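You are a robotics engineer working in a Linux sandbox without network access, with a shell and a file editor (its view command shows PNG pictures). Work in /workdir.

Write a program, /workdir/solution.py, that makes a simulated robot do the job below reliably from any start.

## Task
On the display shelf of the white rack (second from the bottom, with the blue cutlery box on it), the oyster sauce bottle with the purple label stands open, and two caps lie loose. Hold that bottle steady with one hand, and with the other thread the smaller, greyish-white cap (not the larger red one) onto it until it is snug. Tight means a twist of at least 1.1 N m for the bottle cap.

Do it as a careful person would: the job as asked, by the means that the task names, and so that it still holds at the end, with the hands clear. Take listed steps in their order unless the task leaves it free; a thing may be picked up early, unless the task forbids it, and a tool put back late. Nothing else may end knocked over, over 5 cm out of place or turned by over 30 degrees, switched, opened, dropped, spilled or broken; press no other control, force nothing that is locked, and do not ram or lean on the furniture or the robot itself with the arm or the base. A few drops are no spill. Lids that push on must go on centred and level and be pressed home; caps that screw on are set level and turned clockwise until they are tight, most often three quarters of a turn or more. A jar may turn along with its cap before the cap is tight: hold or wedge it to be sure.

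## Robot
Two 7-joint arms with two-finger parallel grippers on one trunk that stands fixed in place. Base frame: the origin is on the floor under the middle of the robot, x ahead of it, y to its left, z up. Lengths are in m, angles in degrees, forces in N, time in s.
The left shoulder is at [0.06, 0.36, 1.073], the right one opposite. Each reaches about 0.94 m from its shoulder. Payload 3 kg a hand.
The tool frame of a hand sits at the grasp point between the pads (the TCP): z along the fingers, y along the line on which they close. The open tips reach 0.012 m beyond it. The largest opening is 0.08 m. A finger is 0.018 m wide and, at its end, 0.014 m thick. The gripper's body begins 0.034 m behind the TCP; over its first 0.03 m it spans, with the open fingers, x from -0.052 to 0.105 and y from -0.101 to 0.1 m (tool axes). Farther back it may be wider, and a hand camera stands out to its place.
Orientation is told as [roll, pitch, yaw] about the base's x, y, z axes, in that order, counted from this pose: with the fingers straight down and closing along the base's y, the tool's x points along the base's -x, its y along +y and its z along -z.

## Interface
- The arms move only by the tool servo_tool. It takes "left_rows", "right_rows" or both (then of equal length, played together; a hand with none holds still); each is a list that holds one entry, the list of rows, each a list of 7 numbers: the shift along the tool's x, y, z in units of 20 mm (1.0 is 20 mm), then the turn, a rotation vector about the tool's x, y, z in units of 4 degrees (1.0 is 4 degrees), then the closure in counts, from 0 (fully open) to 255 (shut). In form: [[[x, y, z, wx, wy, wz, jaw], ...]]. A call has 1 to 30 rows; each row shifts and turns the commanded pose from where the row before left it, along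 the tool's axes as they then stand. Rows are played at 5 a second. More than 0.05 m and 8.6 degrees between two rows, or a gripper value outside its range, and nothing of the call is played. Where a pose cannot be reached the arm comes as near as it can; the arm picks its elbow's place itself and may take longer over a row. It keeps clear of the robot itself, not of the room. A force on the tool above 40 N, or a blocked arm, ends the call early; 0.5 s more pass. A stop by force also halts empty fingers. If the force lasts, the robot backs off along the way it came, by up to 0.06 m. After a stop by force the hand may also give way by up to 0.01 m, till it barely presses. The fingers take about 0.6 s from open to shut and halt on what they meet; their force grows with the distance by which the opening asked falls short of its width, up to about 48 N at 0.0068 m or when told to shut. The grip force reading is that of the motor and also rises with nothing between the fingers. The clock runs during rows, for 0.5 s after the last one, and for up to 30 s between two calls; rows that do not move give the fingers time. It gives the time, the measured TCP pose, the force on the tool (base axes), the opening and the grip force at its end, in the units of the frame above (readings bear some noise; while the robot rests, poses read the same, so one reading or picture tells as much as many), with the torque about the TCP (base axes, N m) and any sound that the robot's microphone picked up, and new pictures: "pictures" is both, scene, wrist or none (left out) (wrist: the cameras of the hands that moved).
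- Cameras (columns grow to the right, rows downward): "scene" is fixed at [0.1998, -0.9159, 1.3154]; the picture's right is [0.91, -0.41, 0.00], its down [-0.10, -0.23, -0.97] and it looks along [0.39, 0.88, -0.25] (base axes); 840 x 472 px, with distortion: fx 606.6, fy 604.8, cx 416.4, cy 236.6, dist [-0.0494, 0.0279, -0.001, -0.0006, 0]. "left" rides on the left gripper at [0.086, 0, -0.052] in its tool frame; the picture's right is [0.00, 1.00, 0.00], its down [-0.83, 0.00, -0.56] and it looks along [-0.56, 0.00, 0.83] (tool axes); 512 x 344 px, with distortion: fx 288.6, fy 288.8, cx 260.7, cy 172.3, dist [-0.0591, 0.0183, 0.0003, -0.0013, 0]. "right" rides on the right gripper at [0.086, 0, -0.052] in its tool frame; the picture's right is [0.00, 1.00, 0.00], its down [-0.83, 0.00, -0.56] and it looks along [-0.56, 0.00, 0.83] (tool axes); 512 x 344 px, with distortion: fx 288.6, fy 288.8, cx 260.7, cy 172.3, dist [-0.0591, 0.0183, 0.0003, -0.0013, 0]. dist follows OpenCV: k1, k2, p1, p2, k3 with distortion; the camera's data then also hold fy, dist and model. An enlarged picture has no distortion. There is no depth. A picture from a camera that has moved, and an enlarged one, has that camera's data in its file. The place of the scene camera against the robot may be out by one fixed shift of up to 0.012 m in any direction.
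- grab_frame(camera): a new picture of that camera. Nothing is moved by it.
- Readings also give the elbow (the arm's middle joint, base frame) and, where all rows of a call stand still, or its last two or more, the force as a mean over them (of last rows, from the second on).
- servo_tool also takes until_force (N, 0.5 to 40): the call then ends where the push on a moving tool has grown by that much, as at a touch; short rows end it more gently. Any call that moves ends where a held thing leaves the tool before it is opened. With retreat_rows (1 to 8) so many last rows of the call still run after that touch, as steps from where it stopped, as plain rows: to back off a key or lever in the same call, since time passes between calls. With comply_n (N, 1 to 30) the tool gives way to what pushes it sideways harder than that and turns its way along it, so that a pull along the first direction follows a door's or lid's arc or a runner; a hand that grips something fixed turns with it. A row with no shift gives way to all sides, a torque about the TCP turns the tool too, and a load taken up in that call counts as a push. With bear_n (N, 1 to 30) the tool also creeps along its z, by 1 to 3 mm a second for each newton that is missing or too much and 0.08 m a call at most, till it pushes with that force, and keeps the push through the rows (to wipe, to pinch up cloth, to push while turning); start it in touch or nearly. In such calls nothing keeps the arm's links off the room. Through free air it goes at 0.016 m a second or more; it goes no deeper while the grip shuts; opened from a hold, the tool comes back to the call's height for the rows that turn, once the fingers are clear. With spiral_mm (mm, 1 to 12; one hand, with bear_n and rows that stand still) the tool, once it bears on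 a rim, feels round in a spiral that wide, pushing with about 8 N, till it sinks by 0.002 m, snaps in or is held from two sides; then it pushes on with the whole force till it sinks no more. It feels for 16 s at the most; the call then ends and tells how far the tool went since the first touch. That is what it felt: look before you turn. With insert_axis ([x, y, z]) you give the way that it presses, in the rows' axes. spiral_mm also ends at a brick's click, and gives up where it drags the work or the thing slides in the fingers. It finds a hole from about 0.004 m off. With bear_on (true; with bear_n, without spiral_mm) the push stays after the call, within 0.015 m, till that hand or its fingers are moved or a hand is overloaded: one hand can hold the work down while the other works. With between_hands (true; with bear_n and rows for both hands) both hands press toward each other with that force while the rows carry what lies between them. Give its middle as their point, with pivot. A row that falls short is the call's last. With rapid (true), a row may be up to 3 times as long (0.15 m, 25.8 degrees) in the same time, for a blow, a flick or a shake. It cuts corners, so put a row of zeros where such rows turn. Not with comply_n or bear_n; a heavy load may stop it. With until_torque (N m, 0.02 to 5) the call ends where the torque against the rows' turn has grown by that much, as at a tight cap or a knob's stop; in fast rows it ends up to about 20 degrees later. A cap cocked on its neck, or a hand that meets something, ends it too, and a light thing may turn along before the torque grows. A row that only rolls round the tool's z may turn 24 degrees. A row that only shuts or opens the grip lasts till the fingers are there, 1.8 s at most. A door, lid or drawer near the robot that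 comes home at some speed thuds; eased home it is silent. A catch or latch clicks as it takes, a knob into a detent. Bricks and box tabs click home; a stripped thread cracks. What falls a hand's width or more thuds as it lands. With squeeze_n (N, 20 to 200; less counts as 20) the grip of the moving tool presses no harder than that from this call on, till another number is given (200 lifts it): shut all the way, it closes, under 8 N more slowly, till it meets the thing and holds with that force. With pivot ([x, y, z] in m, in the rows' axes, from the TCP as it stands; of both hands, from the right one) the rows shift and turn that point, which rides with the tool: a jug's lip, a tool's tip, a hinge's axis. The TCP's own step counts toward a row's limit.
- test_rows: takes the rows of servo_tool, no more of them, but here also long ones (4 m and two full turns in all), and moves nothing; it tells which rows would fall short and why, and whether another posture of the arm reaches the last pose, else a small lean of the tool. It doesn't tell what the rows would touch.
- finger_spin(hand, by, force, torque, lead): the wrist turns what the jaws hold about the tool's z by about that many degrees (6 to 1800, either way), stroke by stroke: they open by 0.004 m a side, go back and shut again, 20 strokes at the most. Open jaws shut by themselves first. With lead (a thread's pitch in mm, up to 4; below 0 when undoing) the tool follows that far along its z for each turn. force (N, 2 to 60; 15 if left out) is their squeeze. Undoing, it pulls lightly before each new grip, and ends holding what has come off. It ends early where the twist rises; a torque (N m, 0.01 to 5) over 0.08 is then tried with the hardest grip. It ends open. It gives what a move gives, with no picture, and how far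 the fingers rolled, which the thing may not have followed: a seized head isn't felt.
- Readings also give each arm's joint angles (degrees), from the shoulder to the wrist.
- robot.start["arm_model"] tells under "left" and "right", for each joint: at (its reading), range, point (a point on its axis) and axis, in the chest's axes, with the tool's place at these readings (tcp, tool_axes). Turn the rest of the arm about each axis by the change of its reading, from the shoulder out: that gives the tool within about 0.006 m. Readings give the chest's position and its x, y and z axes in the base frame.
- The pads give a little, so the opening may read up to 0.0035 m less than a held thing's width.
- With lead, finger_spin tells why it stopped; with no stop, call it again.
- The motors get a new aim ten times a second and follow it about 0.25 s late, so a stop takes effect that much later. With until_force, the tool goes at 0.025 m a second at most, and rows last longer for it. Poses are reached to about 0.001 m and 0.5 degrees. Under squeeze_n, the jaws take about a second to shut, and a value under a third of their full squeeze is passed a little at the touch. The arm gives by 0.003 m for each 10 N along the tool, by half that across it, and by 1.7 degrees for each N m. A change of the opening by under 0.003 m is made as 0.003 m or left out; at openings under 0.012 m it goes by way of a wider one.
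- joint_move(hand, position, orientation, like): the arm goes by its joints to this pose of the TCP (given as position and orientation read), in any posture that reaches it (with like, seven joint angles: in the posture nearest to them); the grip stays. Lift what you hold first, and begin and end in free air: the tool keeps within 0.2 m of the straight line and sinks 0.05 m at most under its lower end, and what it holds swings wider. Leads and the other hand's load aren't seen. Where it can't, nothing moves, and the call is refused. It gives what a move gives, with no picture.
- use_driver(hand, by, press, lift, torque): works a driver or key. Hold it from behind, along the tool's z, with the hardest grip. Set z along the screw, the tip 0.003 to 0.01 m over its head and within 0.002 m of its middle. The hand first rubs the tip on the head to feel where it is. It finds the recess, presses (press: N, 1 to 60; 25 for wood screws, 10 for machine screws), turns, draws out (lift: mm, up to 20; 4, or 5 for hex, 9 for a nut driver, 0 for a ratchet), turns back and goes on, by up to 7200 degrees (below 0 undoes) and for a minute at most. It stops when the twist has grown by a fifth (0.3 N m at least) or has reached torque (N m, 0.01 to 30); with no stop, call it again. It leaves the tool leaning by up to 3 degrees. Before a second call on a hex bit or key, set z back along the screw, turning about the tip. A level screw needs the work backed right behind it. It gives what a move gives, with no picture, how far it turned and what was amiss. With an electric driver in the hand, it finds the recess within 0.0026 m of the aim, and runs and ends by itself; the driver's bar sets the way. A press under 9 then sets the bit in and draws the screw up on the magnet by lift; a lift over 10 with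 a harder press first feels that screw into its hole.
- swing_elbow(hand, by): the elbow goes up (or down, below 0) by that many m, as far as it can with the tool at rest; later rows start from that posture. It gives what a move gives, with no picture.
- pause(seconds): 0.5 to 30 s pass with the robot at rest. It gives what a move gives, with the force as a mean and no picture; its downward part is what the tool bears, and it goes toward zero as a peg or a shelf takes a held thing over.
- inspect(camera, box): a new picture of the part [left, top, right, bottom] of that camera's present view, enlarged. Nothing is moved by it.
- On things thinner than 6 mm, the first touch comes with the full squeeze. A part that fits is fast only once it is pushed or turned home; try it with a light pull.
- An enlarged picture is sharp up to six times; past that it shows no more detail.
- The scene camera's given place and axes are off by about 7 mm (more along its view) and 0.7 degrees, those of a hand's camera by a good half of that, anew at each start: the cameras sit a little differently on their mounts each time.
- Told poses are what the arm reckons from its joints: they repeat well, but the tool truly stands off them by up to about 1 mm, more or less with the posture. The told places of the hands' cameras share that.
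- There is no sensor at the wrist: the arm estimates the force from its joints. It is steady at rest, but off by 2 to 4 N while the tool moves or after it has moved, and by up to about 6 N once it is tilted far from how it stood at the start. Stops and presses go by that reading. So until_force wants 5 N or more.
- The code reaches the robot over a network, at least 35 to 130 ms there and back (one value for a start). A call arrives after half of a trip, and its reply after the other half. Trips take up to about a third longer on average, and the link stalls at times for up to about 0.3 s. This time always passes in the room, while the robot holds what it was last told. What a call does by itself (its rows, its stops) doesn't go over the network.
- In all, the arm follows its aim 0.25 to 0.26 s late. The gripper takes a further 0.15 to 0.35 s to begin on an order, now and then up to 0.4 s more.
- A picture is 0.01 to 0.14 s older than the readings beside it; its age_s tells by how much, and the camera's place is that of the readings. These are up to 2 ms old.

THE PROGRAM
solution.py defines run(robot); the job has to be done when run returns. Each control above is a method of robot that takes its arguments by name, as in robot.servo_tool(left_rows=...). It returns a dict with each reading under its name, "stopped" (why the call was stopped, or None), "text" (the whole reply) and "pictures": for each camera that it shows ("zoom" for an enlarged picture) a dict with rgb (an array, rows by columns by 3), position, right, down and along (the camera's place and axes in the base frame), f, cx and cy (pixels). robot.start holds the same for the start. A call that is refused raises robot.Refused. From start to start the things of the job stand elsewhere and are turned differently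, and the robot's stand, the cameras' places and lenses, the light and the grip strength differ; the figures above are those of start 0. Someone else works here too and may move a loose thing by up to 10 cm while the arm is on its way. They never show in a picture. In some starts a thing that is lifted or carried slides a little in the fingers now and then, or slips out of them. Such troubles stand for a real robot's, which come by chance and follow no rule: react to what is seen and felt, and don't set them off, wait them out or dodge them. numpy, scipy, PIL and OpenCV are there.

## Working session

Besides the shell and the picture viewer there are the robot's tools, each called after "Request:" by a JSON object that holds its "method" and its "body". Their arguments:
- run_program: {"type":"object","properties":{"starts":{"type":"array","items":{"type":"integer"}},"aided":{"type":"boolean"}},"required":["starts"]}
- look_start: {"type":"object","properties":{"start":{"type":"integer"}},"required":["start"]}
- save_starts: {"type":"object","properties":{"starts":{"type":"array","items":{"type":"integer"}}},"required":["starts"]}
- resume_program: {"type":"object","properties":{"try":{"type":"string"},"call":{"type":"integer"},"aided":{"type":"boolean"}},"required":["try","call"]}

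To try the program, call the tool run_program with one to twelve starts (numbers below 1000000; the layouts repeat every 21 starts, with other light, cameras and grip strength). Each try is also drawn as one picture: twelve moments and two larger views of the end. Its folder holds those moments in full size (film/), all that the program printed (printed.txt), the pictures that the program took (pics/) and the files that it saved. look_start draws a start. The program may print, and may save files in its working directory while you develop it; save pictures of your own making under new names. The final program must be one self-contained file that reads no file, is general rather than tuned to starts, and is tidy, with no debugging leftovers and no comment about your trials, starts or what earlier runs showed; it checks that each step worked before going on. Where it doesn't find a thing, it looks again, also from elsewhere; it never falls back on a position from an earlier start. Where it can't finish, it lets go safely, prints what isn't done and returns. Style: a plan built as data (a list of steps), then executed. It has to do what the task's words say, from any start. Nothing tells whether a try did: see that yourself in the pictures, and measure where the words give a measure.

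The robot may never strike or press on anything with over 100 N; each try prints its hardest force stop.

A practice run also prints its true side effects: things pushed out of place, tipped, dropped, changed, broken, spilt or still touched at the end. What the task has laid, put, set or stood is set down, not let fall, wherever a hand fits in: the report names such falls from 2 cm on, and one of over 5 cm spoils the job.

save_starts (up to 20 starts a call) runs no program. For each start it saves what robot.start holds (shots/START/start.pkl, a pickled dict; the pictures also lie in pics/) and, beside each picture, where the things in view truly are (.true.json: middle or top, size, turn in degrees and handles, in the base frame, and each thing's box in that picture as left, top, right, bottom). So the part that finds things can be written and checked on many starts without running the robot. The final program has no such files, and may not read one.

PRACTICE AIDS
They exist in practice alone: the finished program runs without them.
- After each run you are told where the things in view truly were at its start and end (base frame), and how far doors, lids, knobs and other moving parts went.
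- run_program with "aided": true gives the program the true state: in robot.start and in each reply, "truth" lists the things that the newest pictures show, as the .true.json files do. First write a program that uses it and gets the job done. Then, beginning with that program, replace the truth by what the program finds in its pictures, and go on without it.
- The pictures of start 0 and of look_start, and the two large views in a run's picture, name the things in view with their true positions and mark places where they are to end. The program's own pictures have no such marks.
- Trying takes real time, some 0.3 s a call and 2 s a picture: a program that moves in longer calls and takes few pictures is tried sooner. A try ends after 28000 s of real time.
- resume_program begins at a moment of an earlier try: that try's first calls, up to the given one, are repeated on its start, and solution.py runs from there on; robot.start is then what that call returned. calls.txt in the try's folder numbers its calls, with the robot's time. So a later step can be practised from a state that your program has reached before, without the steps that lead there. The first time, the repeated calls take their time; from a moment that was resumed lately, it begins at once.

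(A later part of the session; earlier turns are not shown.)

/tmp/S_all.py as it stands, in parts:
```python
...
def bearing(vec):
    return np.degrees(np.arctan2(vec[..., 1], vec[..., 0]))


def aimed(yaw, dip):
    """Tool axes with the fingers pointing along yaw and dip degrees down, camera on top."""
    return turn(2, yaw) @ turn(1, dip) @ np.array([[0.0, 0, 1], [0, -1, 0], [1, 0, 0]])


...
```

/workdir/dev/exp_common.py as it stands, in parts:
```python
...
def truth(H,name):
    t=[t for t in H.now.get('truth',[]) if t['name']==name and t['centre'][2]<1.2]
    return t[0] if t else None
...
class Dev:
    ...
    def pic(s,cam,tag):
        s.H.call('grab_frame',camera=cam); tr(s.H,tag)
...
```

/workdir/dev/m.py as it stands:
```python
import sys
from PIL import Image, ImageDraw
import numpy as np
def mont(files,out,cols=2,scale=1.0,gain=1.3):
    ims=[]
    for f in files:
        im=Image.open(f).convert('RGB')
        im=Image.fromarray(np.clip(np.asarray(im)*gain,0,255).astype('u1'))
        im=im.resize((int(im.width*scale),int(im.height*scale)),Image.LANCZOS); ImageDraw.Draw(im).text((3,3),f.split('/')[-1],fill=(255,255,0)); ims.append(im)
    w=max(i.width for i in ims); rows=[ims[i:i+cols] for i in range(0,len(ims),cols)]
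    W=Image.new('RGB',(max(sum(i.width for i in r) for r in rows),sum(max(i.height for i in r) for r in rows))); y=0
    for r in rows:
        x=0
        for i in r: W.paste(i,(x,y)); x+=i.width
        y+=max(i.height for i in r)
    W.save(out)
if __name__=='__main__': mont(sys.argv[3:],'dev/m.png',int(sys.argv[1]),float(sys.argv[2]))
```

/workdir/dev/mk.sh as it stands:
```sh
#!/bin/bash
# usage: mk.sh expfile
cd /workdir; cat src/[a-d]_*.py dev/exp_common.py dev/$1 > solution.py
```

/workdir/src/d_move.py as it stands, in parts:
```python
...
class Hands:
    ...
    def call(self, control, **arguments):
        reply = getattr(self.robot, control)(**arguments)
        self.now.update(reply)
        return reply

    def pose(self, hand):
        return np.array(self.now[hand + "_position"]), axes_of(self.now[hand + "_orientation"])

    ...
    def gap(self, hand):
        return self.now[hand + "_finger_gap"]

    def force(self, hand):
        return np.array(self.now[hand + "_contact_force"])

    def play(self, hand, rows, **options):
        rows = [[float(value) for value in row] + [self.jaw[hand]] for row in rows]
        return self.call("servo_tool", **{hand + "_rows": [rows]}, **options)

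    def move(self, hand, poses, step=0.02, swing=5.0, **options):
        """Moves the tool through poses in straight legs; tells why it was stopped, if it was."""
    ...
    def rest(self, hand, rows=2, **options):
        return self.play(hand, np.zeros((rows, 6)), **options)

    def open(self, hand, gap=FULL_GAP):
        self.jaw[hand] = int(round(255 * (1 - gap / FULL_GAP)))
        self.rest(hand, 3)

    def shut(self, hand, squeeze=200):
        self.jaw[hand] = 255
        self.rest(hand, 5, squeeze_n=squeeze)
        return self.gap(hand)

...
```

Request:
{"method": "resume_program", "body": {"try": "009_start5", "call": 52, "aided": true}}

```text
start 5: the program ran to its end; ended at 113 s after 22 calls; force stops 0; side effects: oyster was pushed out of place; oyster is still touched; oyster/cap is still touched; picture: runs/010_start5/film.png
truly, at the start (base frame, m): oyster sauce bottle middle [0.859, -0.056, 0.89], turned 44.0 degrees; magnetic price tag middle [0.647, -0.254, 1.215], turned -90.0 degrees; magnetic price tag middle [0.647, 0.15, 1.215], turned -90.0 degrees; magnetic price tag middle [0.647, -0.086, 1.215], turned -90.0 degrees; magnetic price tag middle [0.647, 0.032, 1.215], turned -90.0 degrees; magnetic price tag middle [0.647, -0.44, 1.215], turned -90.0 degrees; oyster sauce bottle middle [0.736, -0.208, 1.326], turned -100.0 degrees; oyster sauce bottle middle [0.733, -0.321, 1.326], turned -89.0 degrees; sugar jar middle [0.738, -0.441, 1.283], turned -88.0 degrees; rice vinegar bottle middle [0.734, -0.09, 1.357], turned -77.0 degrees; light soy sauce bottle middle [0.735, 0.146, 1.357], turned -77.0 degrees; dark soy sauce bottle middle [0.738, 0.034, 1.357], turned -89.0 degrees; magnetic price tag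 middle [0.647, -0.558, 1.215], turned -90.0 degrees; sugar jar middle [0.848, -0.438, 1.283], turned -90.0 degrees; rice vinegar bottle middle [0.842, -0.09, 1.357], turned -87.0 degrees; jar lid middle [0.848, -0.438, 1.324], turned -90.0 degrees
truly, at the end (base frame, m): oyster sauce bottle middle [0.447, 0.107, 0.926], turned 87.0 degrees; bottle cap middle [0.443, 0.126, 1.011], turned -100.0 degrees; magnetic price tag middle [0.647, -0.048, 0.772], turned -90.0 degrees; magnetic price tag middle [0.647, 0.15, 1.215], turned -90.0 degrees; display cutlery box lid middle [0.836, 0.175, 0.868], turned to -0.0 degrees (shut 0.0, open 110.0); cutlery box middle [0.836, 0.176, 0.831], turned -86.0 degrees; light soy sauce bottle middle [0.735, 0.146, 1.357], turned -77.0 degrees; dark soy sauce bottle middle [0.738, 0.034, 1.357], turned -89.0 degrees
truly, parts that move: display cutlery box lid turns from 0 (shut) to 110 (open) degrees: -0 at the start, -0 to -0 on the way, -0 at the end
d; the commanded pose is now the measured one 
   >> right joints allow a turn about the tool's z of: [160.0, -190.0] | stopped in row 3 (right hand): the torque grew by the amount asked; the commanded pose is now the measured one
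   B [0.4509 0.1037 0.8965] [74.9, -89.6, -158.2] gap 0.052 grip 44.6 F [-1.3  0.7 -1.2] T [-0.33, -0.24, -0.02] stopped in row 3 (right hand): the torque grew by the amount asked; the commanded pose is now the measured one 
  [turn0] t=79 bottle ([0.45, 0.1, 0.927], 87.0, 1) cap ([0.45, 0.099, 1.015], -10.0, 1)
turn1 [0.4507 0.1018 1.0198] [-0.2, -0.7, 56.2] gap 0.0375 grip 17.7 F [3.6 0.2 5.6] T [-0.32, 0.25, 0.01] None 
   >> right joints allow a turn about the tool's z of: [120.0, -230.0]
   B [0.4499 0.1035 0.8952] [78.2, -89.3, -161.5] gap 0.052 grip 44.4 F [-4.4  1.2 -4.9] T [-0.23, -0.37, -0.02] None 
  [turn1] t=80 bottle ([0.449, 0.101, 0.925], 87.0, 1) cap ([0.449, 0.1, 1.013], -50.0, 1)
turn2 [0.4519 0.1019 1.0189] [-0.2, -0.6, 16.7] gap 0.0375 grip 17.3 F [ 4.4 -1.7  6.3] T [-0.35, 0.09, 0.09] None 
   >> right joints allow a turn about the tool's z of: [80.0, -270.0]
   B [0.4496 0.1044 0.8951] [80.5, -89.5, -164.0] gap 0.052 grip 44.2 F [-5.7  4.  -4.1] T [-0.15, -0.22, -0.27] None 
  [turn2] t=82 bottle ([0.449, 0.101, 0.925], 87.0, 0) cap ([0.449, 0.102, 1.012], -90.0, 0)
turn3 [0.4515 0.1011 1.019 ] [0.0, -0.7, 8.8] gap 0.0373 grip 16.6 F [ 2.1  0.2 -0.9] T [-0.05, 0.31, -0.43] stopped in row 3 (right hand): the torque grew by the amount asked; the commanded pose is now the measured one 
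   >> right joints allow a turn about the tool's z of: [70.0, -280.0] | stopped in row 3 (right hand): the torque grew by the amount asked; the commanded pose is now the measured one
   B [0.4494 0.1038 0.8947] [86.9, -89.2, -170.2] gap 0.052 grip 44.1 F [-1.8  0.6 -1.3] T [-0.19, -0.06, 0.17] stopped in row 3 (right hand): the torque grew by the amount asked; the commanded pose is now the measured one 
  [turn3] t=83 bottle ([0.449, 0.101, 0.925], 87.0, 1) cap ([0.448, 0.101, 1.012], -94.0, 1)
spin [0.4533 0.0971 1.0162] [-0.4, 0.8, 126.4] gap 0.0 grip 34.9 F [1.5 2.2 0.4] T [-0.38, 0.21, 0.02] the grip shut on nothing 
   >> fingers rolled: 104.0 | strokes: 2 | stopped: the grip shut on nothing
   B [0.4491 0.1039 0.8942] [78.5, -89.3, -162.6] gap 0.0513 grip 41.2 F [-3.   1.3 -1.9] T [-0.35, -0.11, -0.06] the grip shut on nothing 
  [spin] t=113 bottle ([0.447, 0.107, 0.926], 87.0, 13) cap ([0.443, 0.126, 1.011], -100.0, 13)
```

```bash
cd /workdir && cat runs/010*/printed.txt; tail -24 runs/010*/calls.txt; python3 dev/m.py 2 1 $(ls runs/010*/pics/*zoom.png | tail -n 2) $(ls runs/010*/pics/*right.png | tail -n 2)
```

```text
near [0.45   0.1011 1.0367] [0.0, 0.1, 90.0] gap 0.0375 grip 18.0 F [ 3.1 -0.3  2. ] T [0.09, 0.49, 0.24] None 
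   >> right joints allow a turn about the tool's z of: [150.0, -200.0]
   B [0.4495 0.103  0.8995] [-64.7, -90.0, -19.0] gap 0.052 grip 45.1 F [-1.7  1.5 -1.8] T [-0.32, -0.12, -0.18] None 
  [near] t=72 bottle ([0.449, 0.101, 0.929], 85.0, 1) cap ([0.451, 0.1, 1.029], -7.0, 0)
touch [0.4501 0.1014 1.0229] [0.2, 0.0, 90.1] gap 0.0375 grip 18.1 F [ 1.   1.7 -0.3] T [-0.06, 0.37, -0.03] stopped in row 10 (right hand): the force on the tool changed by as much as was asked; the commanded pose now lies on the row's line, as far along as the tool got 
   >> right joints allow a turn about the tool's z of: [150.0, -200.0] | stopped in row 10 (right hand): the force on the tool changed by as much as was asked; the commanded pose now lies on the row's line, as far along as the tool got
   B [0.4499 0.1033 0.8977] [-5.1, -90.0, -78.6] gap 0.052 grip 44.8 F [-0.5  0.4 -0.4] T [-0.26, -0.14, -0.26] stopped in row 10 (right hand): the force on the tool changed by as much as was asked; the commanded pose now lies on the row's line, as far along as the tool got 
  [touch] t=75 bottle ([0.45, 0.101, 0.927], 85.0, 0) cap ([0.45, 0.1, 1.016], -7.0, 0)
rest [0.4501 0.1015 1.0228] [0.3, 0.0, 90.1] gap 0.0375 grip 17.8 F [ 1.4  2.3 -2. ] T [-0.02, 0.43, -0.01] None 
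   >> right joints allow a turn about the tool's z of: [150.0, -200.0]
   B [0.4499 0.1035 0.8976] [-0.3, -90.0, -83.4] gap 0.052 grip 45.3 F [-0.9 -0.1 -0.4] T [-0.21, -0.26, -0.24] None 
  [rest] t=76 bottle ([0.45, 0.101, 0.927], 85.0, 0) cap ([0.45, 0.1, 1.016], -7.0, 0)
bear [0.4504 0.102  1.0212] [0.3, -0.1, 90.1] gap 0.0375 grip 17.7 F [-0.7  0.5  9.1] T [-0.05, 0.44, 0.13] None 
   >> right joints allow a turn about the tool's z of: [150.0, -200.0]
   B [0.4501 0.1035 0.8961] [-43.6, -90.0, -40.0] gap 0.052 grip 44.8 F [ 0.5  1.  -6.8] T [-0.25, -0.07, -0.05] None 
  [bear] t=78 bottle ([0.45, 0.101, 0.926], 85.0, 0) cap ([0.451, 0.101, 1.014], -7.0, 0)
turn0 [0.4502 0.1024 1.0215] [-0.4, -0.1, 96.1] gap 0.0375 grip 17.8 F [-0.2 -0.4 -1.5] T [-0.11, 0.34, 0.05] stopped in row 3 (right hand): the torque grew by the amount asked; the commanded pose is now the measured one 
   >> right joints allow a turn about the tool's z of: [160.0, -190.0] | stopped in row 3 (right hand): the torque grew by the amount asked; the commanded pose is now the measured one
   B [0.4509 0.1037 0.8965] [74.9, -89.6, -158.2] gap 0.052 grip 44.6 F [-1.3  0.7 -1.2] T [-0.33, -0.24, -0.02] stopped in row 3 (right hand): the torque grew by the amount asked; the commanded pose is now the measured one 
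  [turn0] t=79 bottle ([0.45, 0.1, 0.927], 87.0, 1) cap ([0.45, 0.099, 1.015], -10.0, 1)
turn1 [0.4507 0.1018 1.0198] [-0.2, -0.7, 56.2] gap 0.0375 grip 17.7 F [3.6 0.2 5.6] T [-0.32, 0.25, 0.01] None 
   >> right joints allow a turn about the tool's z of: [120.0, -230.0]
   B [0.4499 0.1035 0.8952] [78.2, -89.3, -161.5] gap 0.052 grip 44.4 F [-4.4  1.2 -4.9] T [-0.23, -0.37, -0.02] None 
  [turn1] t=80 bottle ([0.449, 0.101, 0.925], 87.0, 1) cap ([0.449, 0.1, 1.013], -50.0, 1)
turn2 [0.4519 0.1019 1.0189] [-0.2, -0.6, 16.7] gap 0.0375 grip 17.3 F [ 4.4 -1.7  6.3] T [-0.35, 0.09, 0.09] None 
   >> right joints allow a turn about the tool's z of: [80.0, -270.0]
   B [0.4496 0.1044 0.8951] [80.5, -89.5, -164.0] gap 0.052 grip 44.2 F [-5.7  4.  -4.1] T [-0.15, -0.22, -0.27] None 
  [turn2] t=82 bottle ([0.449, 0.101, 0.925], 87.0, 0) cap ([0.449, 0.102, 1.012], -90.0, 0)
turn3 [0.4515 0.1011 1.019 ] [0.0, -0.7, 8.8] gap 0.0373 grip 16.6 F [ 2.1  0.2 -0.9] T [-0.05, 0.31, -0.43] stopped in row 3 (right hand): the torque grew by the amount asked; the commanded pose is now the measured one 
   >> right joints allow a turn about the tool's z of: [70.0, -280.0] | stopped in row 3 (right hand): the torque grew by the amount asked; the commanded pose is now the measured one
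   B [0.4494 0.1038 0.8947] [86.9, -89.2, -170.2] gap 0.052 grip 44.1 F [-1.8  0.6 -1.3] T [-0.19, -0.06, 0.17] stopped in row 3 (right hand): the torque grew by the amount asked; the commanded pose is now the measured one 
  [turn3] t=83 bottle ([0.449, 0.101, 0.925], 87.0, 1) cap ([0.448, 0.101, 1.012], -94.0, 1)
spin [0.4533 0.0971 1.0162] [-0.4, 0.8, 126.4] gap 0.0 grip 34.9 F [1.5 2.2 0.4] T [-0.38, 0.21, 0.02] the grip shut on nothing 
   >> fingers rolled: 104.0 | strokes: 2 | stopped: the grip shut on nothing
   B [0.4491 0.1039 0.8942] [78.5, -89.3, -162.6] gap 0.0513 grip 41.2 F [-3.   1.3 -1.9] T [-0.35, -0.11, -0.06] the grip shut on nothing 
  [spin] t=113 bottle ([0.447, 0.107, 0.926], 87.0, 13) cap ([0.443, 0.126, 1.011], -100.0, 13)
51 70.6 s grab_frame
52 70.7 s inspect
53 72.0 s servo_tool
54 72.0 s grab_frame
55 74.8 s servo_tool
56 74.8 s grab_frame
57 76.0 s servo_tool
58 76.1 s grab_frame
59 76.2 s grab_frame
60 76.3 s inspect
61 77.9 s servo_tool
62 78.0 s grab_frame
63 79.0 s servo_tool
64 79.1 s grab_frame
65 80.5 s servo_tool
66 80.6 s grab_frame
67 82.0 s servo_tool
68 82.0 s grab_frame
69 83.1 s servo_tool
70 83.2 s grab_frame
71 113.1 s finger_spin
72 113.2 s grab_frame
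73 113.2 s grab_frame
74 113.3 s inspect
```

View /workdir/dev/m.png

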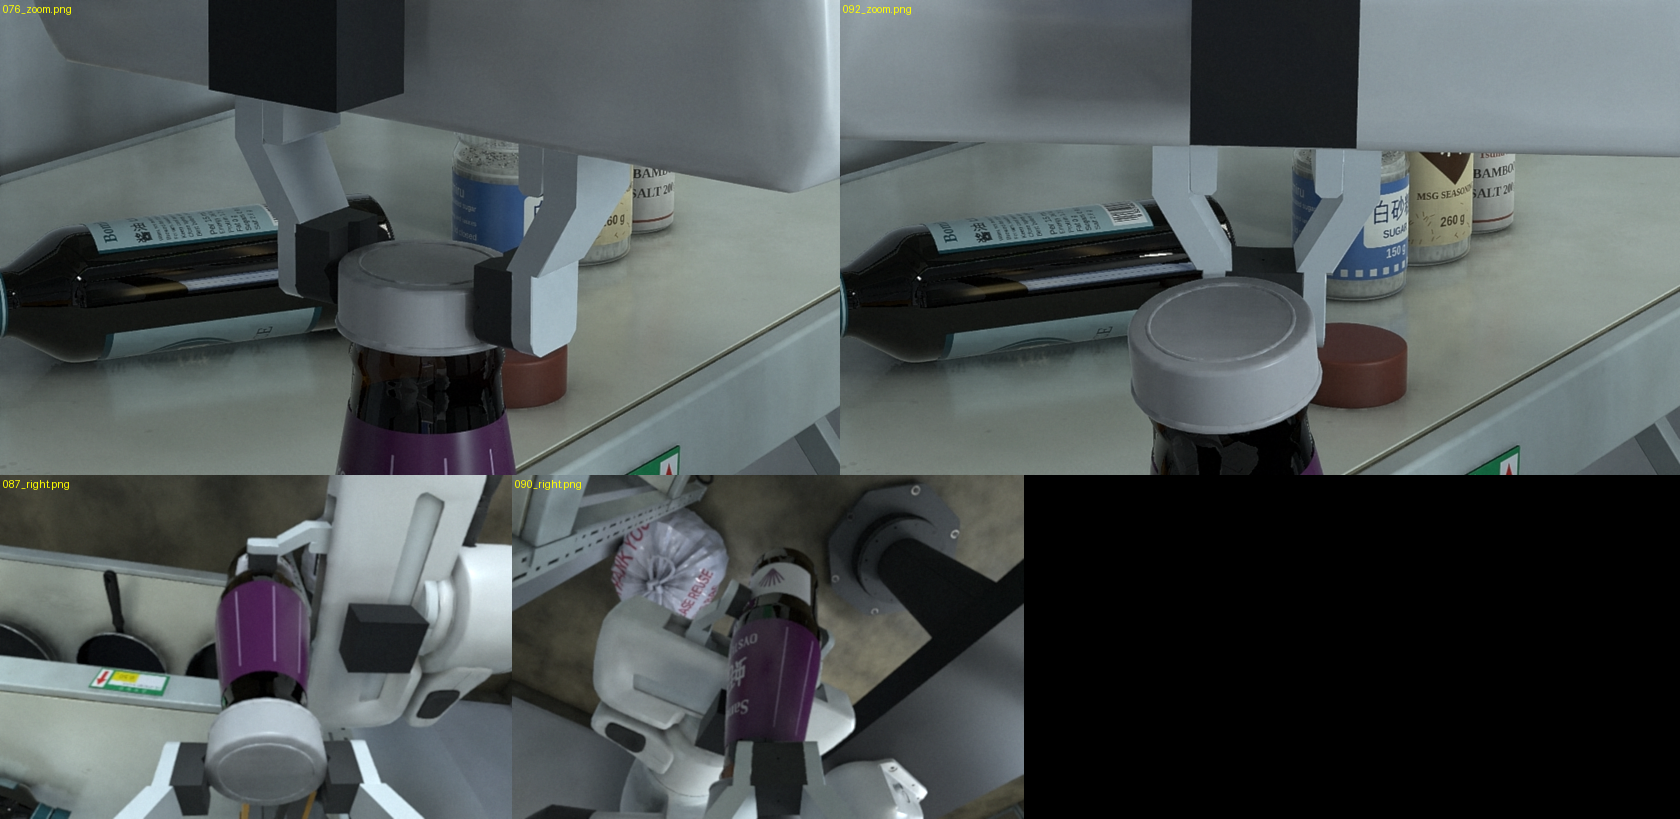

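```bash
cd /workdir && cat >> dev/exp_common.py <<'E'
    def line(s,tag,A,B):
        H=s.H; H.call('grab_frame',camera=A); b,c=truth(H,'oyster sauce bottle'),truth(H,'bottle cap')
        print('%-6s'%tag,H.pose(A)[0],'o',H.now[A+'_orientation'],'gap',H.gap(A),'F',H.force(A),'Tz %.2f / %.2f'%(H.now[A+'_torque'][2],H.now[B+'_torque'][2]),'Bz %.4f'%H.pose(B)[0][2],'| b',b and (b['centre'],b['yaw'],b['tilt']),'c',c and (c['centre'],c['yaw'],c['tilt']))
    def sound(s):
        for l in s.H.now['text'].split('\n'):
            if not l.startswith(('left_','right_','chest','clock','left joints','right joints')): print('   >>',l[:150])
E
cat > dev/exp4.py <<'E'
def run(robot):
    D=Dev(robot,5); H=D.H; P=D.P; A,B='right','left'; bench=np.array([.45,.101,.839])
    D.line('start',A,B)
    H.shut(A,200); D.line('hard',A,B)
    for k in range(24):
        H.play(A,[[0,0,0,0,0,2.5 if k<7 else 1]]+[[0]*6]*2,bear_n=4); D.sound(); D.line('t%d'%k,A,B)
        if abs(H.now[A+'_torque'][2])>1.6: break
E
dev/mk.sh exp4.py
```

```text
(no output)
```

Request:
{"method": "resume_program", "body": {"try": "010_start5", "call": 58, "aided": true}}

```text
start 5: the program ran to its end; ended at 109 s after 51 calls; force stops 0; side effects: oyster was pushed out of place; oyster is still touched; oyster/cap is still touched; picture: runs/011_start5/film.png
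truly, at the start (base frame, m): oyster sauce bottle middle [0.859, -0.056, 0.89], turned 44.0 degrees; magnetic price tag middle [0.647, -0.254, 1.215], turned -90.0 degrees; magnetic price tag middle [0.647, 0.15, 1.215], turned -90.0 degrees; magnetic price tag middle [0.647, -0.086, 1.215], turned -90.0 degrees; magnetic price tag middle [0.647, 0.032, 1.215], turned -90.0 degrees; magnetic price tag middle [0.647, -0.44, 1.215], turned -90.0 degrees; oyster sauce bottle middle [0.736, -0.208, 1.326], turned -100.0 degrees; oyster sauce bottle middle [0.733, -0.321, 1.326], turned -89.0 degrees; sugar jar middle [0.738, -0.441, 1.283], turned -88.0 degrees; rice vinegar bottle middle [0.734, -0.09, 1.357], turned -77.0 degrees; light soy sauce bottle middle [0.735, 0.146, 1.357], turned -77.0 degrees; dark soy sauce bottle middle [0.738, 0.034, 1.357], turned -89.0 degrees; magnetic price tag middle [0.647, -0.558, 1.215], turned -90.0 degrees; sugar jar middle [0.848, -0.438, 1.283], turned -90.0 degrees; rice vinegar bottle middle [0.842, -0.09, 1.357], turned -87.0 degrees; jar lid middle [0.848, -0.438, 1.324], turned -90.0 degrees
truly, at the end (base frame, m): oyster sauce bottle middle [0.449, 0.101, 0.927], turned 74.0 degrees; bottle cap middle [0.45, 0.103, 1.014], turned -123.0 degrees; magnetic price tag middle [0.647, -0.048, 0.772], turned -90.0 degrees; magnetic price tag middle [0.647, 0.15, 1.215], turned -90.0 degrees; display cutlery box lid middle [0.836, 0.175, 0.868], turned to -0.0 degrees (shut 0.0, open 110.0); cutlery box middle [0.836, 0.176, 0.831], turned -86.0 degrees; light soy sauce bottle middle [0.735, 0.146, 1.357], turned -77.0 degrees; dark soy sauce bottle middle [0.738, 0.034, 1.357], turned -89.0 degrees
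truly, parts that move: display cutlery box lid turns from 0 (shut) to 110 (open) degrees: -0 at the start, -0 to -0 on the way, -0 at the end
1.013], -88.0, 2)
t10    [0.4504 0.1027 1.0208] o [0.7, -0.7, 4.3] gap 0.0373 F [1.4 4.3 3.6] Tz 0.21 / -0.24 Bz 0.8965 | b ([0.449, 0.1, 0.926], 85.0, 2) c ([0.449, 0.103, 1.013], -93.0, 2)
t11    [0.451  0.1027 1.0206] o [0.6, -0.5, 0.8] gap 0.0373 F [1.7 4.1 5.4] Tz 0.48 / -0.37 Bz 0.8963 | b ([0.449, 0.101, 0.926], 85.0, 1) c ([0.45, 0.103, 1.013], -97.0, 2)
t12    [0.4506 0.1024 1.0207] o [0.7, -0.6, -2.7] gap 0.0373 F [1.8 4.3 4.7] Tz 0.58 / -0.53 Bz 0.8965 | b ([0.449, 0.101, 0.926], 84.0, 1) c ([0.449, 0.103, 1.013], -101.0, 2)
t13    [0.4506 0.1022 1.021 ] o [0.6, -0.7, -6.6] gap 0.0373 F [1.2 3.1 3.7] Tz 0.75 / -0.77 Bz 0.8968 | b ([0.449, 0.101, 0.927], 84.0, 1) c ([0.45, 0.103, 1.014], -104.0, 2)
t14    [0.4508 0.1021 1.0208] o [0.3, -0.8, -10.8] gap 0.0373 F [1.1 1.7 5.1] Tz 0.80 / -0.81 Bz 0.8966 | b ([0.449, 0.1, 0.926], 81.0, 2) c ([0.45, 0.103, 1.014], -108.0, 2)
t15    [0.4509 0.1017 1.0212] o [0.5, -0.7, -15.0] gap 0.0373 F [3.4 2.9 3.8] Tz 0.63 / -0.68 Bz 0.8967 | b ([0.449, 0.1, 0.927], 77.0, 2) c ([0.45, 0.102, 1.014], -112.0, 2)
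t16    [0.4511 0.102  1.021 ] o [0.4, -0.5, -18.5] gap 0.0373 F [ 2.5 -0.3  4. ] Tz 0.89 / -0.89 Bz 0.8964 | b ([0.449, 0.101, 0.927], 75.0, 2) c ([0.45, 0.103, 1.014], -115.0, 2)
t17    [0.4511 0.1016 1.0212] o [0.4, -0.3, -22.2] gap 0.0375 F [1.6 0.6 3.9] Tz 1.18 / -1.09 Bz 0.8967 | b ([0.449, 0.101, 0.927], 75.0, 1) c ([0.45, 0.103, 1.014], -118.0, 1)
t18    [0.4509 0.1016 1.0211] o [0.3, -0.2, -26.3] gap 0.0375 F [ 1.7 -0.1  4.1] Tz 0.78 / -1.04 Bz 0.8968 | b ([0.449, 0.101, 0.927], 75.0, 1) c ([0.45, 0.103, 1.014], -118.0, 1)
t19    [0.4509 0.1012 1.021 ] o [0.0, -0.4, -30.8] gap 0.0375 F [0.5 1.1 3.1] Tz 0.61 / -0.89 Bz 0.8969 | b ([0.449, 0.101, 0.927], 75.0, 1) c ([0.45, 0.102, 1.014], -117.0, 1)
t20    [0.4503 0.1011 1.0203] o [0.2, -0.5, -35.1] gap 0.0373 F [ 2.3 -0.1  3.6] Tz 0.68 / -0.79 Bz 0.8964 | b ([0.449, 0.101, 0.927], 75.0, 1) c ([0.45, 0.102, 1.014], -117.0, 1)
t21    [0.4508 0.1012 1.0205] o [0.2, -0.4, -38.6] gap 0.037 F [ 2.7 -1.8  4.8] Tz 0.86 / -1.04 Bz 0.8967 | b ([0.449, 0.101, 0.927], 75.0, 1) c ([0.45, 0.103, 1.014], -118.0, 1)
t22    [0.4502 0.1009 1.0205] o [0.4, -0.5, -42.3] gap 0.037 F [ 2.6 -2.1  3.1] Tz 0.99 / -1.05 Bz 0.8968 | b ([0.449, 0.101, 0.927], 75.0, 1) c ([0.449, 0.103, 1.014], -119.0, 1)
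t23    [0.4503 0.101  1.0204] o [0.4, -0.4, -46.1] gap 0.037 F [ 2.2 -1.8  4.1] Tz 1.10 / -1.34 Bz 0.8967 | b ([0.449, 0.101, 0.927], 74.0, 1) c ([0.45, 0.103, 1.014], -123.0, 1)
```

```bash
cd /workdir && cat runs/011*/printed.txt
```

```text
start  [0.4499 0.1014 1.0228] o [0.3, 0.0, 90.1] gap 0.0375 F [ 1.   1.9 -1. ] Tz -0.01 / -0.29 Bz 0.8976 | b ([0.45, 0.101, 0.927], 85.0, 0) c ([0.45, 0.1, 1.016], -7.0, 0)
hard   [0.4495 0.1014 1.023 ] o [0.1, 0.0, 90.1] gap 0.0373 F [ 1.4  2.7 -2.3] Tz 0.05 / -0.05 Bz 0.8977 | b ([0.45, 0.101, 0.927], 85.0, 0) c ([0.45, 0.1, 1.016], -7.0, 0)
t0     [0.4499 0.1015 1.0218] o [0.2, -0.1, 79.9] gap 0.0373 F [-2.3  0.7  6.2] Tz -0.04 / -0.02 Bz 0.8966 | b ([0.45, 0.101, 0.926], 85.0, 0) c ([0.45, 0.101, 1.014], -17.0, 0)
t1     [0.4499 0.1015 1.0221] o [0.4, 0.0, 69.9] gap 0.0373 F [0.2 0.7 4. ] Tz -0.06 / -0.07 Bz 0.8970 | b ([0.45, 0.101, 0.927], 85.0, 0) c ([0.45, 0.101, 1.015], -27.0, 0)
t2     [0.4503 0.1016 1.0219] o [0.5, 0.0, 60.0] gap 0.0373 F [0.2 2.5 2.9] Tz -0.01 / -0.05 Bz 0.8969 | b ([0.45, 0.101, 0.927], 85.0, 0) c ([0.45, 0.101, 1.014], -37.0, 0)
t3     [0.45   0.1019 1.0216] o [0.5, -0.2, 50.1] gap 0.0373 F [0.4 1.8 3.2] Tz -0.02 / 0.05 Bz 0.8967 | b ([0.449, 0.101, 0.926], 85.0, 0) c ([0.449, 0.101, 1.014], -47.0, 1)
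t4     [0.4502 0.1016 1.0216] o [0.7, -0.4, 40.0] gap 0.0373 F [1.  2.8 3.8] Tz -0.13 / 0.08 Bz 0.8968 | b ([0.449, 0.1, 0.926], 85.0, 1) c ([0.449, 0.101, 1.014], -56.0, 1)
t5     [0.4505 0.1026 1.0213] o [0.6, -0.3, 29.9] gap 0.0373 F [0.1 3.2 3.5] Tz 0.03 / 0.05 Bz 0.8968 | b ([0.449, 0.101, 0.926], 85.0, 1) c ([0.45, 0.102, 1.014], -66.0, 1)
t6     [0.4506 0.1026 1.021 ] o [0.6, -0.5, 19.8] gap 0.0375 F [1.  3.2 5.1] Tz -0.06 / 0.18 Bz 0.8965 | b ([0.449, 0.101, 0.926], 85.0, 1) c ([0.45, 0.103, 1.014], -76.0, 1)
t7     [0.4505 0.1025 1.0213] o [0.7, -0.6, 16.1] gap 0.0375 F [0.7 2.2 3.1] Tz -0.04 / 0.07 Bz 0.8969 | b ([0.449, 0.1, 0.927], 85.0, 1) c ([0.449, 0.102, 1.014], -80.0, 2)
t8     [0.4503 0.1023 1.0211] o [0.8, -0.7, 11.9] gap 0.0375 F [1.6 3.6 4.4] Tz 0.01 / 0.11 Bz 0.8968 | b ([0.449, 0.1, 0.926], 85.0, 1) c ([0.449, 0.102, 1.014], -84.0, 2)
t9     [0.4507 0.1028 1.0208] o [0.7, -0.5, 8.3] gap 0.0375 F [1.6 2.8 3.8] Tz 0.13 / -0.11 Bz 0.8965 | b ([0.449, 0.1, 0.926], 85.0, 2) c ([0.45, 0.103, 1.013], -88.0, 2)
t10    [0.4504 0.1027 1.0208] o [0.7, -0.7, 4.3] gap 0.0373 F [1.4 4.3 3.6] Tz 0.21 / -0.24 Bz 0.8965 | b ([0.449, 0.1, 0.926], 85.0, 2) c ([0.449, 0.103, 1.013], -93.0, 2)
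t11    [0.451  0.1027 1.0206] o [0.6, -0.5, 0.8] gap 0.0373 F [1.7 4.1 5.4] Tz 0.48 / -0.37 Bz 0.8963 | b ([0.449, 0.101, 0.926], 85.0, 1) c ([0.45, 0.103, 1.013], -97.0, 2)
t12    [0.4506 0.1024 1.0207] o [0.7, -0.6, -2.7] gap 0.0373 F [1.8 4.3 4.7] Tz 0.58 / -0.53 Bz 0.8965 | b ([0.449, 0.101, 0.926], 84.0, 1) c ([0.449, 0.103, 1.013], -101.0, 2)
t13    [0.4506 0.1022 1.021 ] o [0.6, -0.7, -6.6] gap 0.0373 F [1.2 3.1 3.7] Tz 0.75 / -0.77 Bz 0.8968 | b ([0.449, 0.101, 0.927], 84.0, 1) c ([0.45, 0.103, 1.014], -104.0, 2)
t14    [0.4508 0.1021 1.0208] o [0.3, -0.8, -10.8] gap 0.0373 F [1.1 1.7 5.1] Tz 0.80 / -0.81 Bz 0.8966 | b ([0.449, 0.1, 0.926], 81.0, 2) c ([0.45, 0.103, 1.014], -108.0, 2)
t15    [0.4509 0.1017 1.0212] o [0.5, -0.7, -15.0] gap 0.0373 F [3.4 2.9 3.8] Tz 0.63 / -0.68 Bz 0.8967 | b ([0.449, 0.1, 0.927], 77.0, 2) c ([0.45, 0.102, 1.014], -112.0, 2)
t16    [0.4511 0.102  1.021 ] o [0.4, -0.5, -18.5] gap 0.0373 F [ 2.5 -0.3  4. ] Tz 0.89 / -0.89 Bz 0.8964 | b ([0.449, 0.101, 0.927], 75.0, 2) c ([0.45, 0.103, 1.014], -115.0, 2)
t17    [0.4511 0.1016 1.0212] o [0.4, -0.3, -22.2] gap 0.0375 F [1.6 0.6 3.9] Tz 1.18 / -1.09 Bz 0.8967 | b ([0.449, 0.101, 0.927], 75.0, 1) c ([0.45, 0.103, 1.014], -118.0, 1)
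t18    [0.4509 0.1016 1.0211] o [0.3, -0.2, -26.3] gap 0.0375 F [ 1.7 -0.1  4.1] Tz 0.78 / -1.04 Bz 0.8968 | b ([0.449, 0.101, 0.927], 75.0, 1) c ([0.45, 0.103, 1.014], -118.0, 1)
t19    [0.4509 0.1012 1.021 ] o [0.0, -0.4, -30.8] gap 0.0375 F [0.5 1.1 3.1] Tz 0.61 / -0.89 Bz 0.8969 | b ([0.449, 0.101, 0.927], 75.0, 1) c ([0.45, 0.102, 1.014], -117.0, 1)
t20    [0.4503 0.1011 1.0203] o [0.2, -0.5, -35.1] gap 0.0373 F [ 2.3 -0.1  3.6] Tz 0.68 / -0.79 Bz 0.8964 | b ([0.449, 0.101, 0.927], 75.0, 1) c ([0.45, 0.102, 1.014], -117.0, 1)
t21    [0.4508 0.1012 1.0205] o [0.2, -0.4, -38.6] gap 0.037 F [ 2.7 -1.8  4.8] Tz 0.86 / -1.04 Bz 0.8967 | b ([0.449, 0.101, 0.927], 75.0, 1) c ([0.45, 0.103, 1.014], -118.0, 1)
t22    [0.4502 0.1009 1.0205] o [0.4, -0.5, -42.3] gap 0.037 F [ 2.6 -2.1  3.1] Tz 0.99 / -1.05 Bz 0.8968 | b ([0.449, 0.101, 0.927], 75.0, 1) c ([0.449, 0.103, 1.014], -119.0, 1)
t23    [0.4503 0.101  1.0204] o [0.4, -0.4, -46.1] gap 0.037 F [ 2.2 -1.8  4.1] Tz 1.10 / -1.34 Bz 0.8967 | b ([0.449, 0.101, 0.927], 74.0, 1) c ([0.45, 0.103, 1.014], -123.0, 1)
```

```bash
cd /workdir && sed -i "s/H=s.H; H.call('grab_frame',camera=A); b,c=truth/H=s.H; b,c=truth/" dev/exp_common.py && cat > dev/exp4.py <<'E'
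def run(robot):
    D=Dev(robot,5); H=D.H; P=D.P; A,B='right','left'; bench=np.array([.45,.101,.839])
    D.pic(A,'s'); D.line('start',A,B)
    H.play(A,[[0,0,0,0,0,2.5]]*7+[[0]*6]*2,bear_n=4); D.line('70',A,B)
    H.open(A,.05); H.rest(A,3); D.line('open',A,B)
    c=np.array(truth(H,'bottle cap')['centre']); p,r=H.pose(A)
    H.move(A,[(c+[0.0003,0.0007,.003],aimed(bearing(r[:,0])+90,90))],swing=8); H.rest(A,2); D.line('back',A,B)
    H.shut(A,200); D.line('hard',A,B)
    for k in range(30):
        H.play(A,[[0,0,0,0,0,1]]+[[0]*6]*2); D.sound(); D.line('t%d'%k,A,B)
        if abs(H.now[A+'_torque'][2])>1.9: break
E
dev/mk.sh exp4.py
```

```text
(no output)
```

Request:
{"method": "resume_program", "body": {"try": "010_start5", "call": 58, "aided": true}}

```text
start 5: the program ran to its end; ended at 123 s after 37 calls; force stops 0; side effects: oyster was pushed out of place; oyster is still touched; oyster/cap is still touched; picture: runs/012_start5/film.png
truly, at the start (base frame, m): oyster sauce bottle middle [0.859, -0.056, 0.89], turned 44.0 degrees; magnetic price tag middle [0.647, -0.254, 1.215], turned -90.0 degrees; magnetic price tag middle [0.647, 0.15, 1.215], turned -90.0 degrees; magnetic price tag middle [0.647, -0.086, 1.215], turned -90.0 degrees; magnetic price tag middle [0.647, 0.032, 1.215], turned -90.0 degrees; magnetic price tag middle [0.647, -0.44, 1.215], turned -90.0 degrees; oyster sauce bottle middle [0.736, -0.208, 1.326], turned -100.0 degrees; oyster sauce bottle middle [0.733, -0.321, 1.326], turned -89.0 degrees; sugar jar middle [0.738, -0.441, 1.283], turned -88.0 degrees; rice vinegar bottle middle [0.734, -0.09, 1.357], turned -77.0 degrees; light soy sauce bottle middle [0.735, 0.146, 1.357], turned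 -77.0 degrees; dark soy sauce bottle middle [0.738, 0.034, 1.357], turned -89.0 degrees; magnetic price tag middle [0.647, -0.558, 1.215], turned -90.0 degrees; sugar jar middle [0.848, -0.438, 1.283], turned -90.0 degrees; rice vinegar bottle middle [0.842, -0.09, 1.357], turned -87.0 degrees; jar lid middle [0.848, -0.438, 1.324], turned -90.0 degrees
truly, at the end (base frame, m): oyster sauce bottle middle [0.45, 0.101, 0.928], turned 67.0 degrees; bottle cap middle [0.452, 0.102, 1.015], turned -135.0 degrees; magnetic price tag middle [0.647, -0.048, 0.772], turned -90.0 degrees; magnetic price tag middle [0.647, 0.15, 1.215], turned -90.0 degrees; display cutlery box lid middle [0.836, 0.175, 0.868], turned to -0.0 degrees (shut 0.0, open 110.0); cutlery box middle [0.836, 0.176, 0.831], turned -86.0 degrees; light soy sauce bottle middle [0.735, 0.146, 1.357], turned -77.0 degrees; dark soy sauce bottle middle [0.738, 0.034, 1.357], turned -89.0 degrees
truly, parts that move: display cutlery box lid turns from 0 (shut) to 110 (open) degrees: -0 at the start, -0 to -0 on the way, -0 at the end
-126.0, 0)
t16    [0.4511 0.102  1.0182] o [-0.1, -0.1, 43.5] gap 0.0375 F [ 3.5 -1.6  1.7] Tz 0.90 / -0.96 Bz 0.8971 | b ([0.449, 0.1, 0.928], 74.0, 0) c ([0.448, 0.1, 1.015], -126.0, 0)
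t17    [0.451  0.1019 1.0182] o [-0.2, -0.1, 39.5] gap 0.0375 F [ 2.9 -1.7  1.9] Tz 0.74 / -0.89 Bz 0.8971 | b ([0.449, 0.1, 0.928], 75.0, 0) c ([0.449, 0.1, 1.015], -125.0, 0)
t18    [0.4508 0.1017 1.0182] o [0.0, -0.1, 35.1] gap 0.0375 F [ 3.8 -0.5  2.9] Tz 0.78 / -0.72 Bz 0.8971 | b ([0.449, 0.1, 0.928], 75.0, 0) c ([0.449, 0.1, 1.015], -125.0, 0)
t19    [0.4507 0.102  1.0181] o [0.1, -0.1, 31.1] gap 0.037 F [2.8 0.1 0.8] Tz 0.60 / -0.42 Bz 0.8971 | b ([0.449, 0.101, 0.928], 75.0, 0) c ([0.449, 0.101, 1.015], -125.0, 0)
t20    [0.4508 0.1022 1.0181] o [-0.1, -0.2, 27.8] gap 0.037 F [ 2.  -1.5  3. ] Tz 0.88 / -0.86 Bz 0.8971 | b ([0.449, 0.101, 0.928], 74.0, 0) c ([0.449, 0.101, 1.015], -126.0, 0)
t21    [0.4508 0.102  1.0183] o [-0.1, -0.3, 24.3] gap 0.037 F [ 3.4 -0.1  1.4] Tz 1.11 / -1.25 Bz 0.8972 | b ([0.449, 0.1, 0.928], 74.0, 1) c ([0.449, 0.101, 1.015], -128.0, 1)
t22    [0.4505 0.1017 1.0182] o [0.0, -0.3, 19.9] gap 0.0375 F [ 3.9 -0.9  2.5] Tz 1.14 / -1.10 Bz 0.8971 | b ([0.449, 0.1, 0.928], 74.0, 1) c ([0.449, 0.101, 1.015], -127.0, 1)
t23    [0.4507 0.1014 1.0184] o [0.1, -0.4, 15.2] gap 0.0375 F [3.3 0.3 4.2] Tz 0.69 / -0.90 Bz 0.8970 | b ([0.449, 0.1, 0.928], 69.0, 1) c ([0.449, 0.101, 1.015], -132.0, 1)
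t24    [0.4504 0.1017 1.0186] o [0.1, -0.1, 11.9] gap 0.0375 F [ 2.  -1.8  3. ] Tz 0.84 / -1.15 Bz 0.8971 | b ([0.449, 0.1, 0.928], 68.0, 1) c ([0.449, 0.102, 1.015], -134.0, 1)
t25    [0.4498 0.1021 1.0186] o [0.1, -0.2, 7.6] gap 0.0375 F [ 1.1 -2.   2.3] Tz 0.94 / -1.15 Bz 0.8970 | b ([0.449, 0.101, 0.928], 68.0, 1) c ([0.45, 0.102, 1.015], -133.0, 1)
t26    [0.4495 0.1025 1.0186] o [-0.1, -0.1, 3.4] gap 0.0375 F [-0.5 -2.9  2.3] Tz 0.79 / -0.89 Bz 0.8970 | b ([0.45, 0.101, 0.928], 68.0, 1) c ([0.451, 0.103, 1.015], -133.0, 1)
t27    [0.4494 0.1023 1.0186] o [-0.2, 0.0, -0.6] gap 0.0373 F [-1.5 -1.1  3.1] Tz 0.69 / -0.95 Bz 0.8968 | b ([0.45, 0.101, 0.928], 68.0, 1) c ([0.452, 0.102, 1.015], -133.0, 1)
t28    [0.4491 0.1021 1.0186] o [-0.1, -0.1, -4.3] gap 0.037 F [-1.1  0.5  2.3] Tz 0.84 / -0.90 Bz 0.8967 | b ([0.45, 0.101, 0.928], 67.0, 2) c ([0.452, 0.102, 1.015], -134.0, 2)
t29    [0.4493 0.102  1.0185] o [0.0, -0.3, -8.2] gap 0.0373 F [-1.  -1.2  3.1] Tz 1.13 / -1.13 Bz 0.8967 | b ([0.45, 0.101, 0.928], 67.0, 1) c ([0.452, 0.102, 1.015], -135.0, 1)
```

```bash
cd /workdir && head -22 runs/012*/printed.txt
```

```text
  [s] t=76 bottle ([0.45, 0.101, 0.927], 85.0, 0) cap ([0.45, 0.1, 1.016], -7.0, 0)
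start  [0.4499 0.1015 1.023 ] o [0.3, 0.0, 90.1] gap 0.0375 F [ 1.   1.9 -1. ] Tz -0.01 / -0.29 Bz 0.8976 | b ([0.45, 0.101, 0.927], 85.0, 0) c ([0.45, 0.1, 1.016], -7.0, 0)
70     [0.451  0.1008 1.0212] o [0.1, -0.4, 19.7] gap 0.0375 F [3.3 0.3 4.2] Tz -0.04 / -0.03 Bz 0.8967 | b ([0.449, 0.101, 0.927], 85.0, 0) c ([0.45, 0.101, 1.014], -77.0, 0)
open   [0.45   0.101  1.0185] o [-0.1, 0.1, 20.2] gap 0.0497 F [2.5 0.2 0.2] Tz -0.06 / -0.17 Bz 0.8972 | b ([0.45, 0.101, 0.927], 85.0, 0) c ([0.45, 0.101, 1.014], -77.0, 0)
back   [0.4506 0.1017 1.018 ] o [0.1, -0.2, 109.8] gap 0.0497 F [ 1.9 -0.3  0.1] Tz -0.05 / -0.11 Bz 0.8972 | b ([0.45, 0.101, 0.927], 85.0, 0) c ([0.45, 0.101, 1.014], -77.0, 0)
hard   [0.45   0.1017 1.0181] o [-0.1, -0.3, 109.9] gap 0.0375 F [ 0.7 -0.6  1.8] Tz 0.01 / -0.15 Bz 0.8972 | b ([0.45, 0.101, 0.927], 85.0, 1) c ([0.451, 0.101, 1.015], -78.0, 1)
t0     [0.4501 0.1018 1.018 ] o [0.0, -0.3, 106.3] gap 0.0375 F [1.5 1.1 2. ] Tz -0.04 / -0.11 Bz 0.8971 | b ([0.45, 0.101, 0.927], 85.0, 1) c ([0.451, 0.101, 1.014], -81.0, 1)
t1     [0.4502 0.1017 1.0181] o [0.0, -0.2, 102.2] gap 0.0375 F [2.  1.8 1.2] Tz 0.06 / -0.10 Bz 0.8972 | b ([0.45, 0.101, 0.927], 85.0, 1) c ([0.451, 0.101, 1.015], -85.0, 1)
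t2     [0.4503 0.1017 1.0179] o [0.0, -0.2, 98.4] gap 0.0375 F [0.6 0.7 1.1] Tz 0.16 / -0.33 Bz 0.8971 | b ([0.45, 0.101, 0.927], 85.0, 1) c ([0.451, 0.101, 1.014], -89.0, 1)
t3     [0.4502 0.1016 1.018 ] o [-0.1, -0.1, 94.6] gap 0.0375 F [-0.2  1.3 -1.1] Tz 0.15 / -0.48 Bz 0.8972 | b ([0.45, 0.101, 0.927], 85.0, 1) c ([0.451, 0.101, 1.014], -93.0, 1)
t4     [0.4502 0.1017 1.018 ] o [-0.1, 0.0, 90.9] gap 0.0375 F [ 1.1  1.1 -0.6] Tz 0.56 / -0.53 Bz 0.8972 | b ([0.449, 0.101, 0.927], 85.0, 1) c ([0.451, 0.101, 1.014], -96.0, 1)
t5     [0.4503 0.1017 1.0179] o [-0.1, 0.1, 87.3] gap 0.0375 F [ 0.2  0.8 -0.3] Tz 0.57 / -0.70 Bz 0.8977 | b ([0.449, 0.101, 0.927], 84.0, 1) c ([0.451, 0.101, 1.014], -100.0, 1)
t6     [0.4502 0.1018 1.0178] o [-0.1, 0.2, 83.2] gap 0.0375 F [1.  1.2 1. ] Tz 0.55 / -0.91 Bz 0.8976 | b ([0.449, 0.101, 0.927], 84.0, 1) c ([0.45, 0.101, 1.014], -104.0, 1)
t7     [0.4501 0.1022 1.0179] o [-0.2, -0.1, 79.2] gap 0.0373 F [ 2.8  1.8 -0.9] Tz 0.64 / -0.81 Bz 0.8975 | b ([0.449, 0.101, 0.927], 84.0, 1) c ([0.45, 0.101, 1.014], -105.0, 1)
t8     [0.4501 0.1024 1.018 ] o [-0.2, -0.2, 75.2] gap 0.037 F [ 2.  -0.4  0.2] Tz 0.80 / -0.77 Bz 0.8975 | b ([0.449, 0.1, 0.927], 83.0, 0) c ([0.45, 0.1, 1.014], -106.0, 0)
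t9     [0.4506 0.1021 1.0181] o [-0.2, -0.3, 71.2] gap 0.037 F [0.9 1.2 0.6] Tz 0.74 / -0.66 Bz 0.8972 | b ([0.449, 0.1, 0.927], 80.0, 0) c ([0.45, 0.1, 1.015], -109.0, 0)
t10    [0.4507 0.1016 1.0183] o [-0.1, -0.3, 66.8] gap 0.037 F [0.  1.  1.8] Tz 0.47 / -0.57 Bz 0.8972 | b ([0.449, 0.1, 0.928], 76.0, 0) c ([0.45, 0.099, 1.015], -113.0, 0)
t11    [0.4508 0.1017 1.0183] o [-0.1, -0.3, 63.9] gap 0.037 F [0.  0.6 1.4] Tz 0.81 / -0.98 Bz 0.8972 | b ([0.449, 0.1, 0.928], 75.0, 0) c ([0.45, 0.099, 1.015], -116.0, 0)
t12    [0.4508 0.1021 1.0183] o [-0.3, -0.2, 60.0] gap 0.037 F [1.8 0.1 0.8] Tz 0.94 / -1.18 Bz 0.8970 | b ([0.449, 0.1, 0.928], 74.0, 0) c ([0.449, 0.1, 1.015], -120.0, 0)
t13    [0.4509 0.1021 1.0182] o [-0.2, -0.2, 56.2] gap 0.037 F [1.7 0.1 1.9] Tz 1.14 / -1.20 Bz 0.8970 | b ([0.449, 0.1, 0.928], 74.0, 0) c ([0.449, 0.1, 1.015], -122.0, 0)
t14    [0.4511 0.1017 1.0181] o [-0.1, -0.2, 52.1] gap 0.037 F [2.9 0.6 1.3] Tz 1.13 / -1.20 Bz 0.8970 | b ([0.449, 0.1, 0.928], 74.0, 0) c ([0.449, 0.1, 1.015], -126.0, 0)
t15    [0.4511 0.1017 1.0181] o [0.0, -0.1, 47.7] gap 0.0375 F [ 2.3 -1.3  3.4] Tz 1.19 / -1.09 Bz 0.8970 | b ([0.449, 0.1, 0.928], 74.0, 0) c ([0.449, 0.1, 1.015], -126.0, 0)
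```

```bash
cd /workdir && head -12 runs/012*/calls.txt | tail -1; sed -n 58,70p runs/012*/calls.txt; cat > dev/exp4.py <<'E'
def run(robot):
    D=Dev(robot,5); H=D.H; P=D.P; A,B='right','left'; bench=np.array([.45,.101,.839])
    D.pic(A,'s'); D.line('start',A,B)
    for k in range(2):
        H.play(A,[[0,0,0,0,0,2]]*6); D.sound(); D.line('m%d'%k,A,B)
    for k in range(2):
        H.play(A,[[0,0,0,0,0,6]]*2); D.sound(); D.line('f%d'%k,A,B)
    for k in range(2):
        try: H.play(A,[[0,0,0,0,0,6.4]]*2,rapid=True); D.sound(); D.line('r%d'%k,A,B)
        except robot.Refused as e: print(e)
E
dev/mk.sh exp4.py
```

```text
12 22.1 s grab_frame
58 76.1 s grab_frame
59 76.2 s grab_frame
60 78.6 s servo_tool
61 80.2 s servo_tool
62 81.4 s servo_tool
63 84.4 s servo_tool
64 85.4 s servo_tool
65 87.4 s servo_tool
66 88.6 s servo_tool
67 89.8 s servo_tool
68 91.0 s servo_tool
69 92.2 s servo_tool
70 93.4 s servo_tool
```

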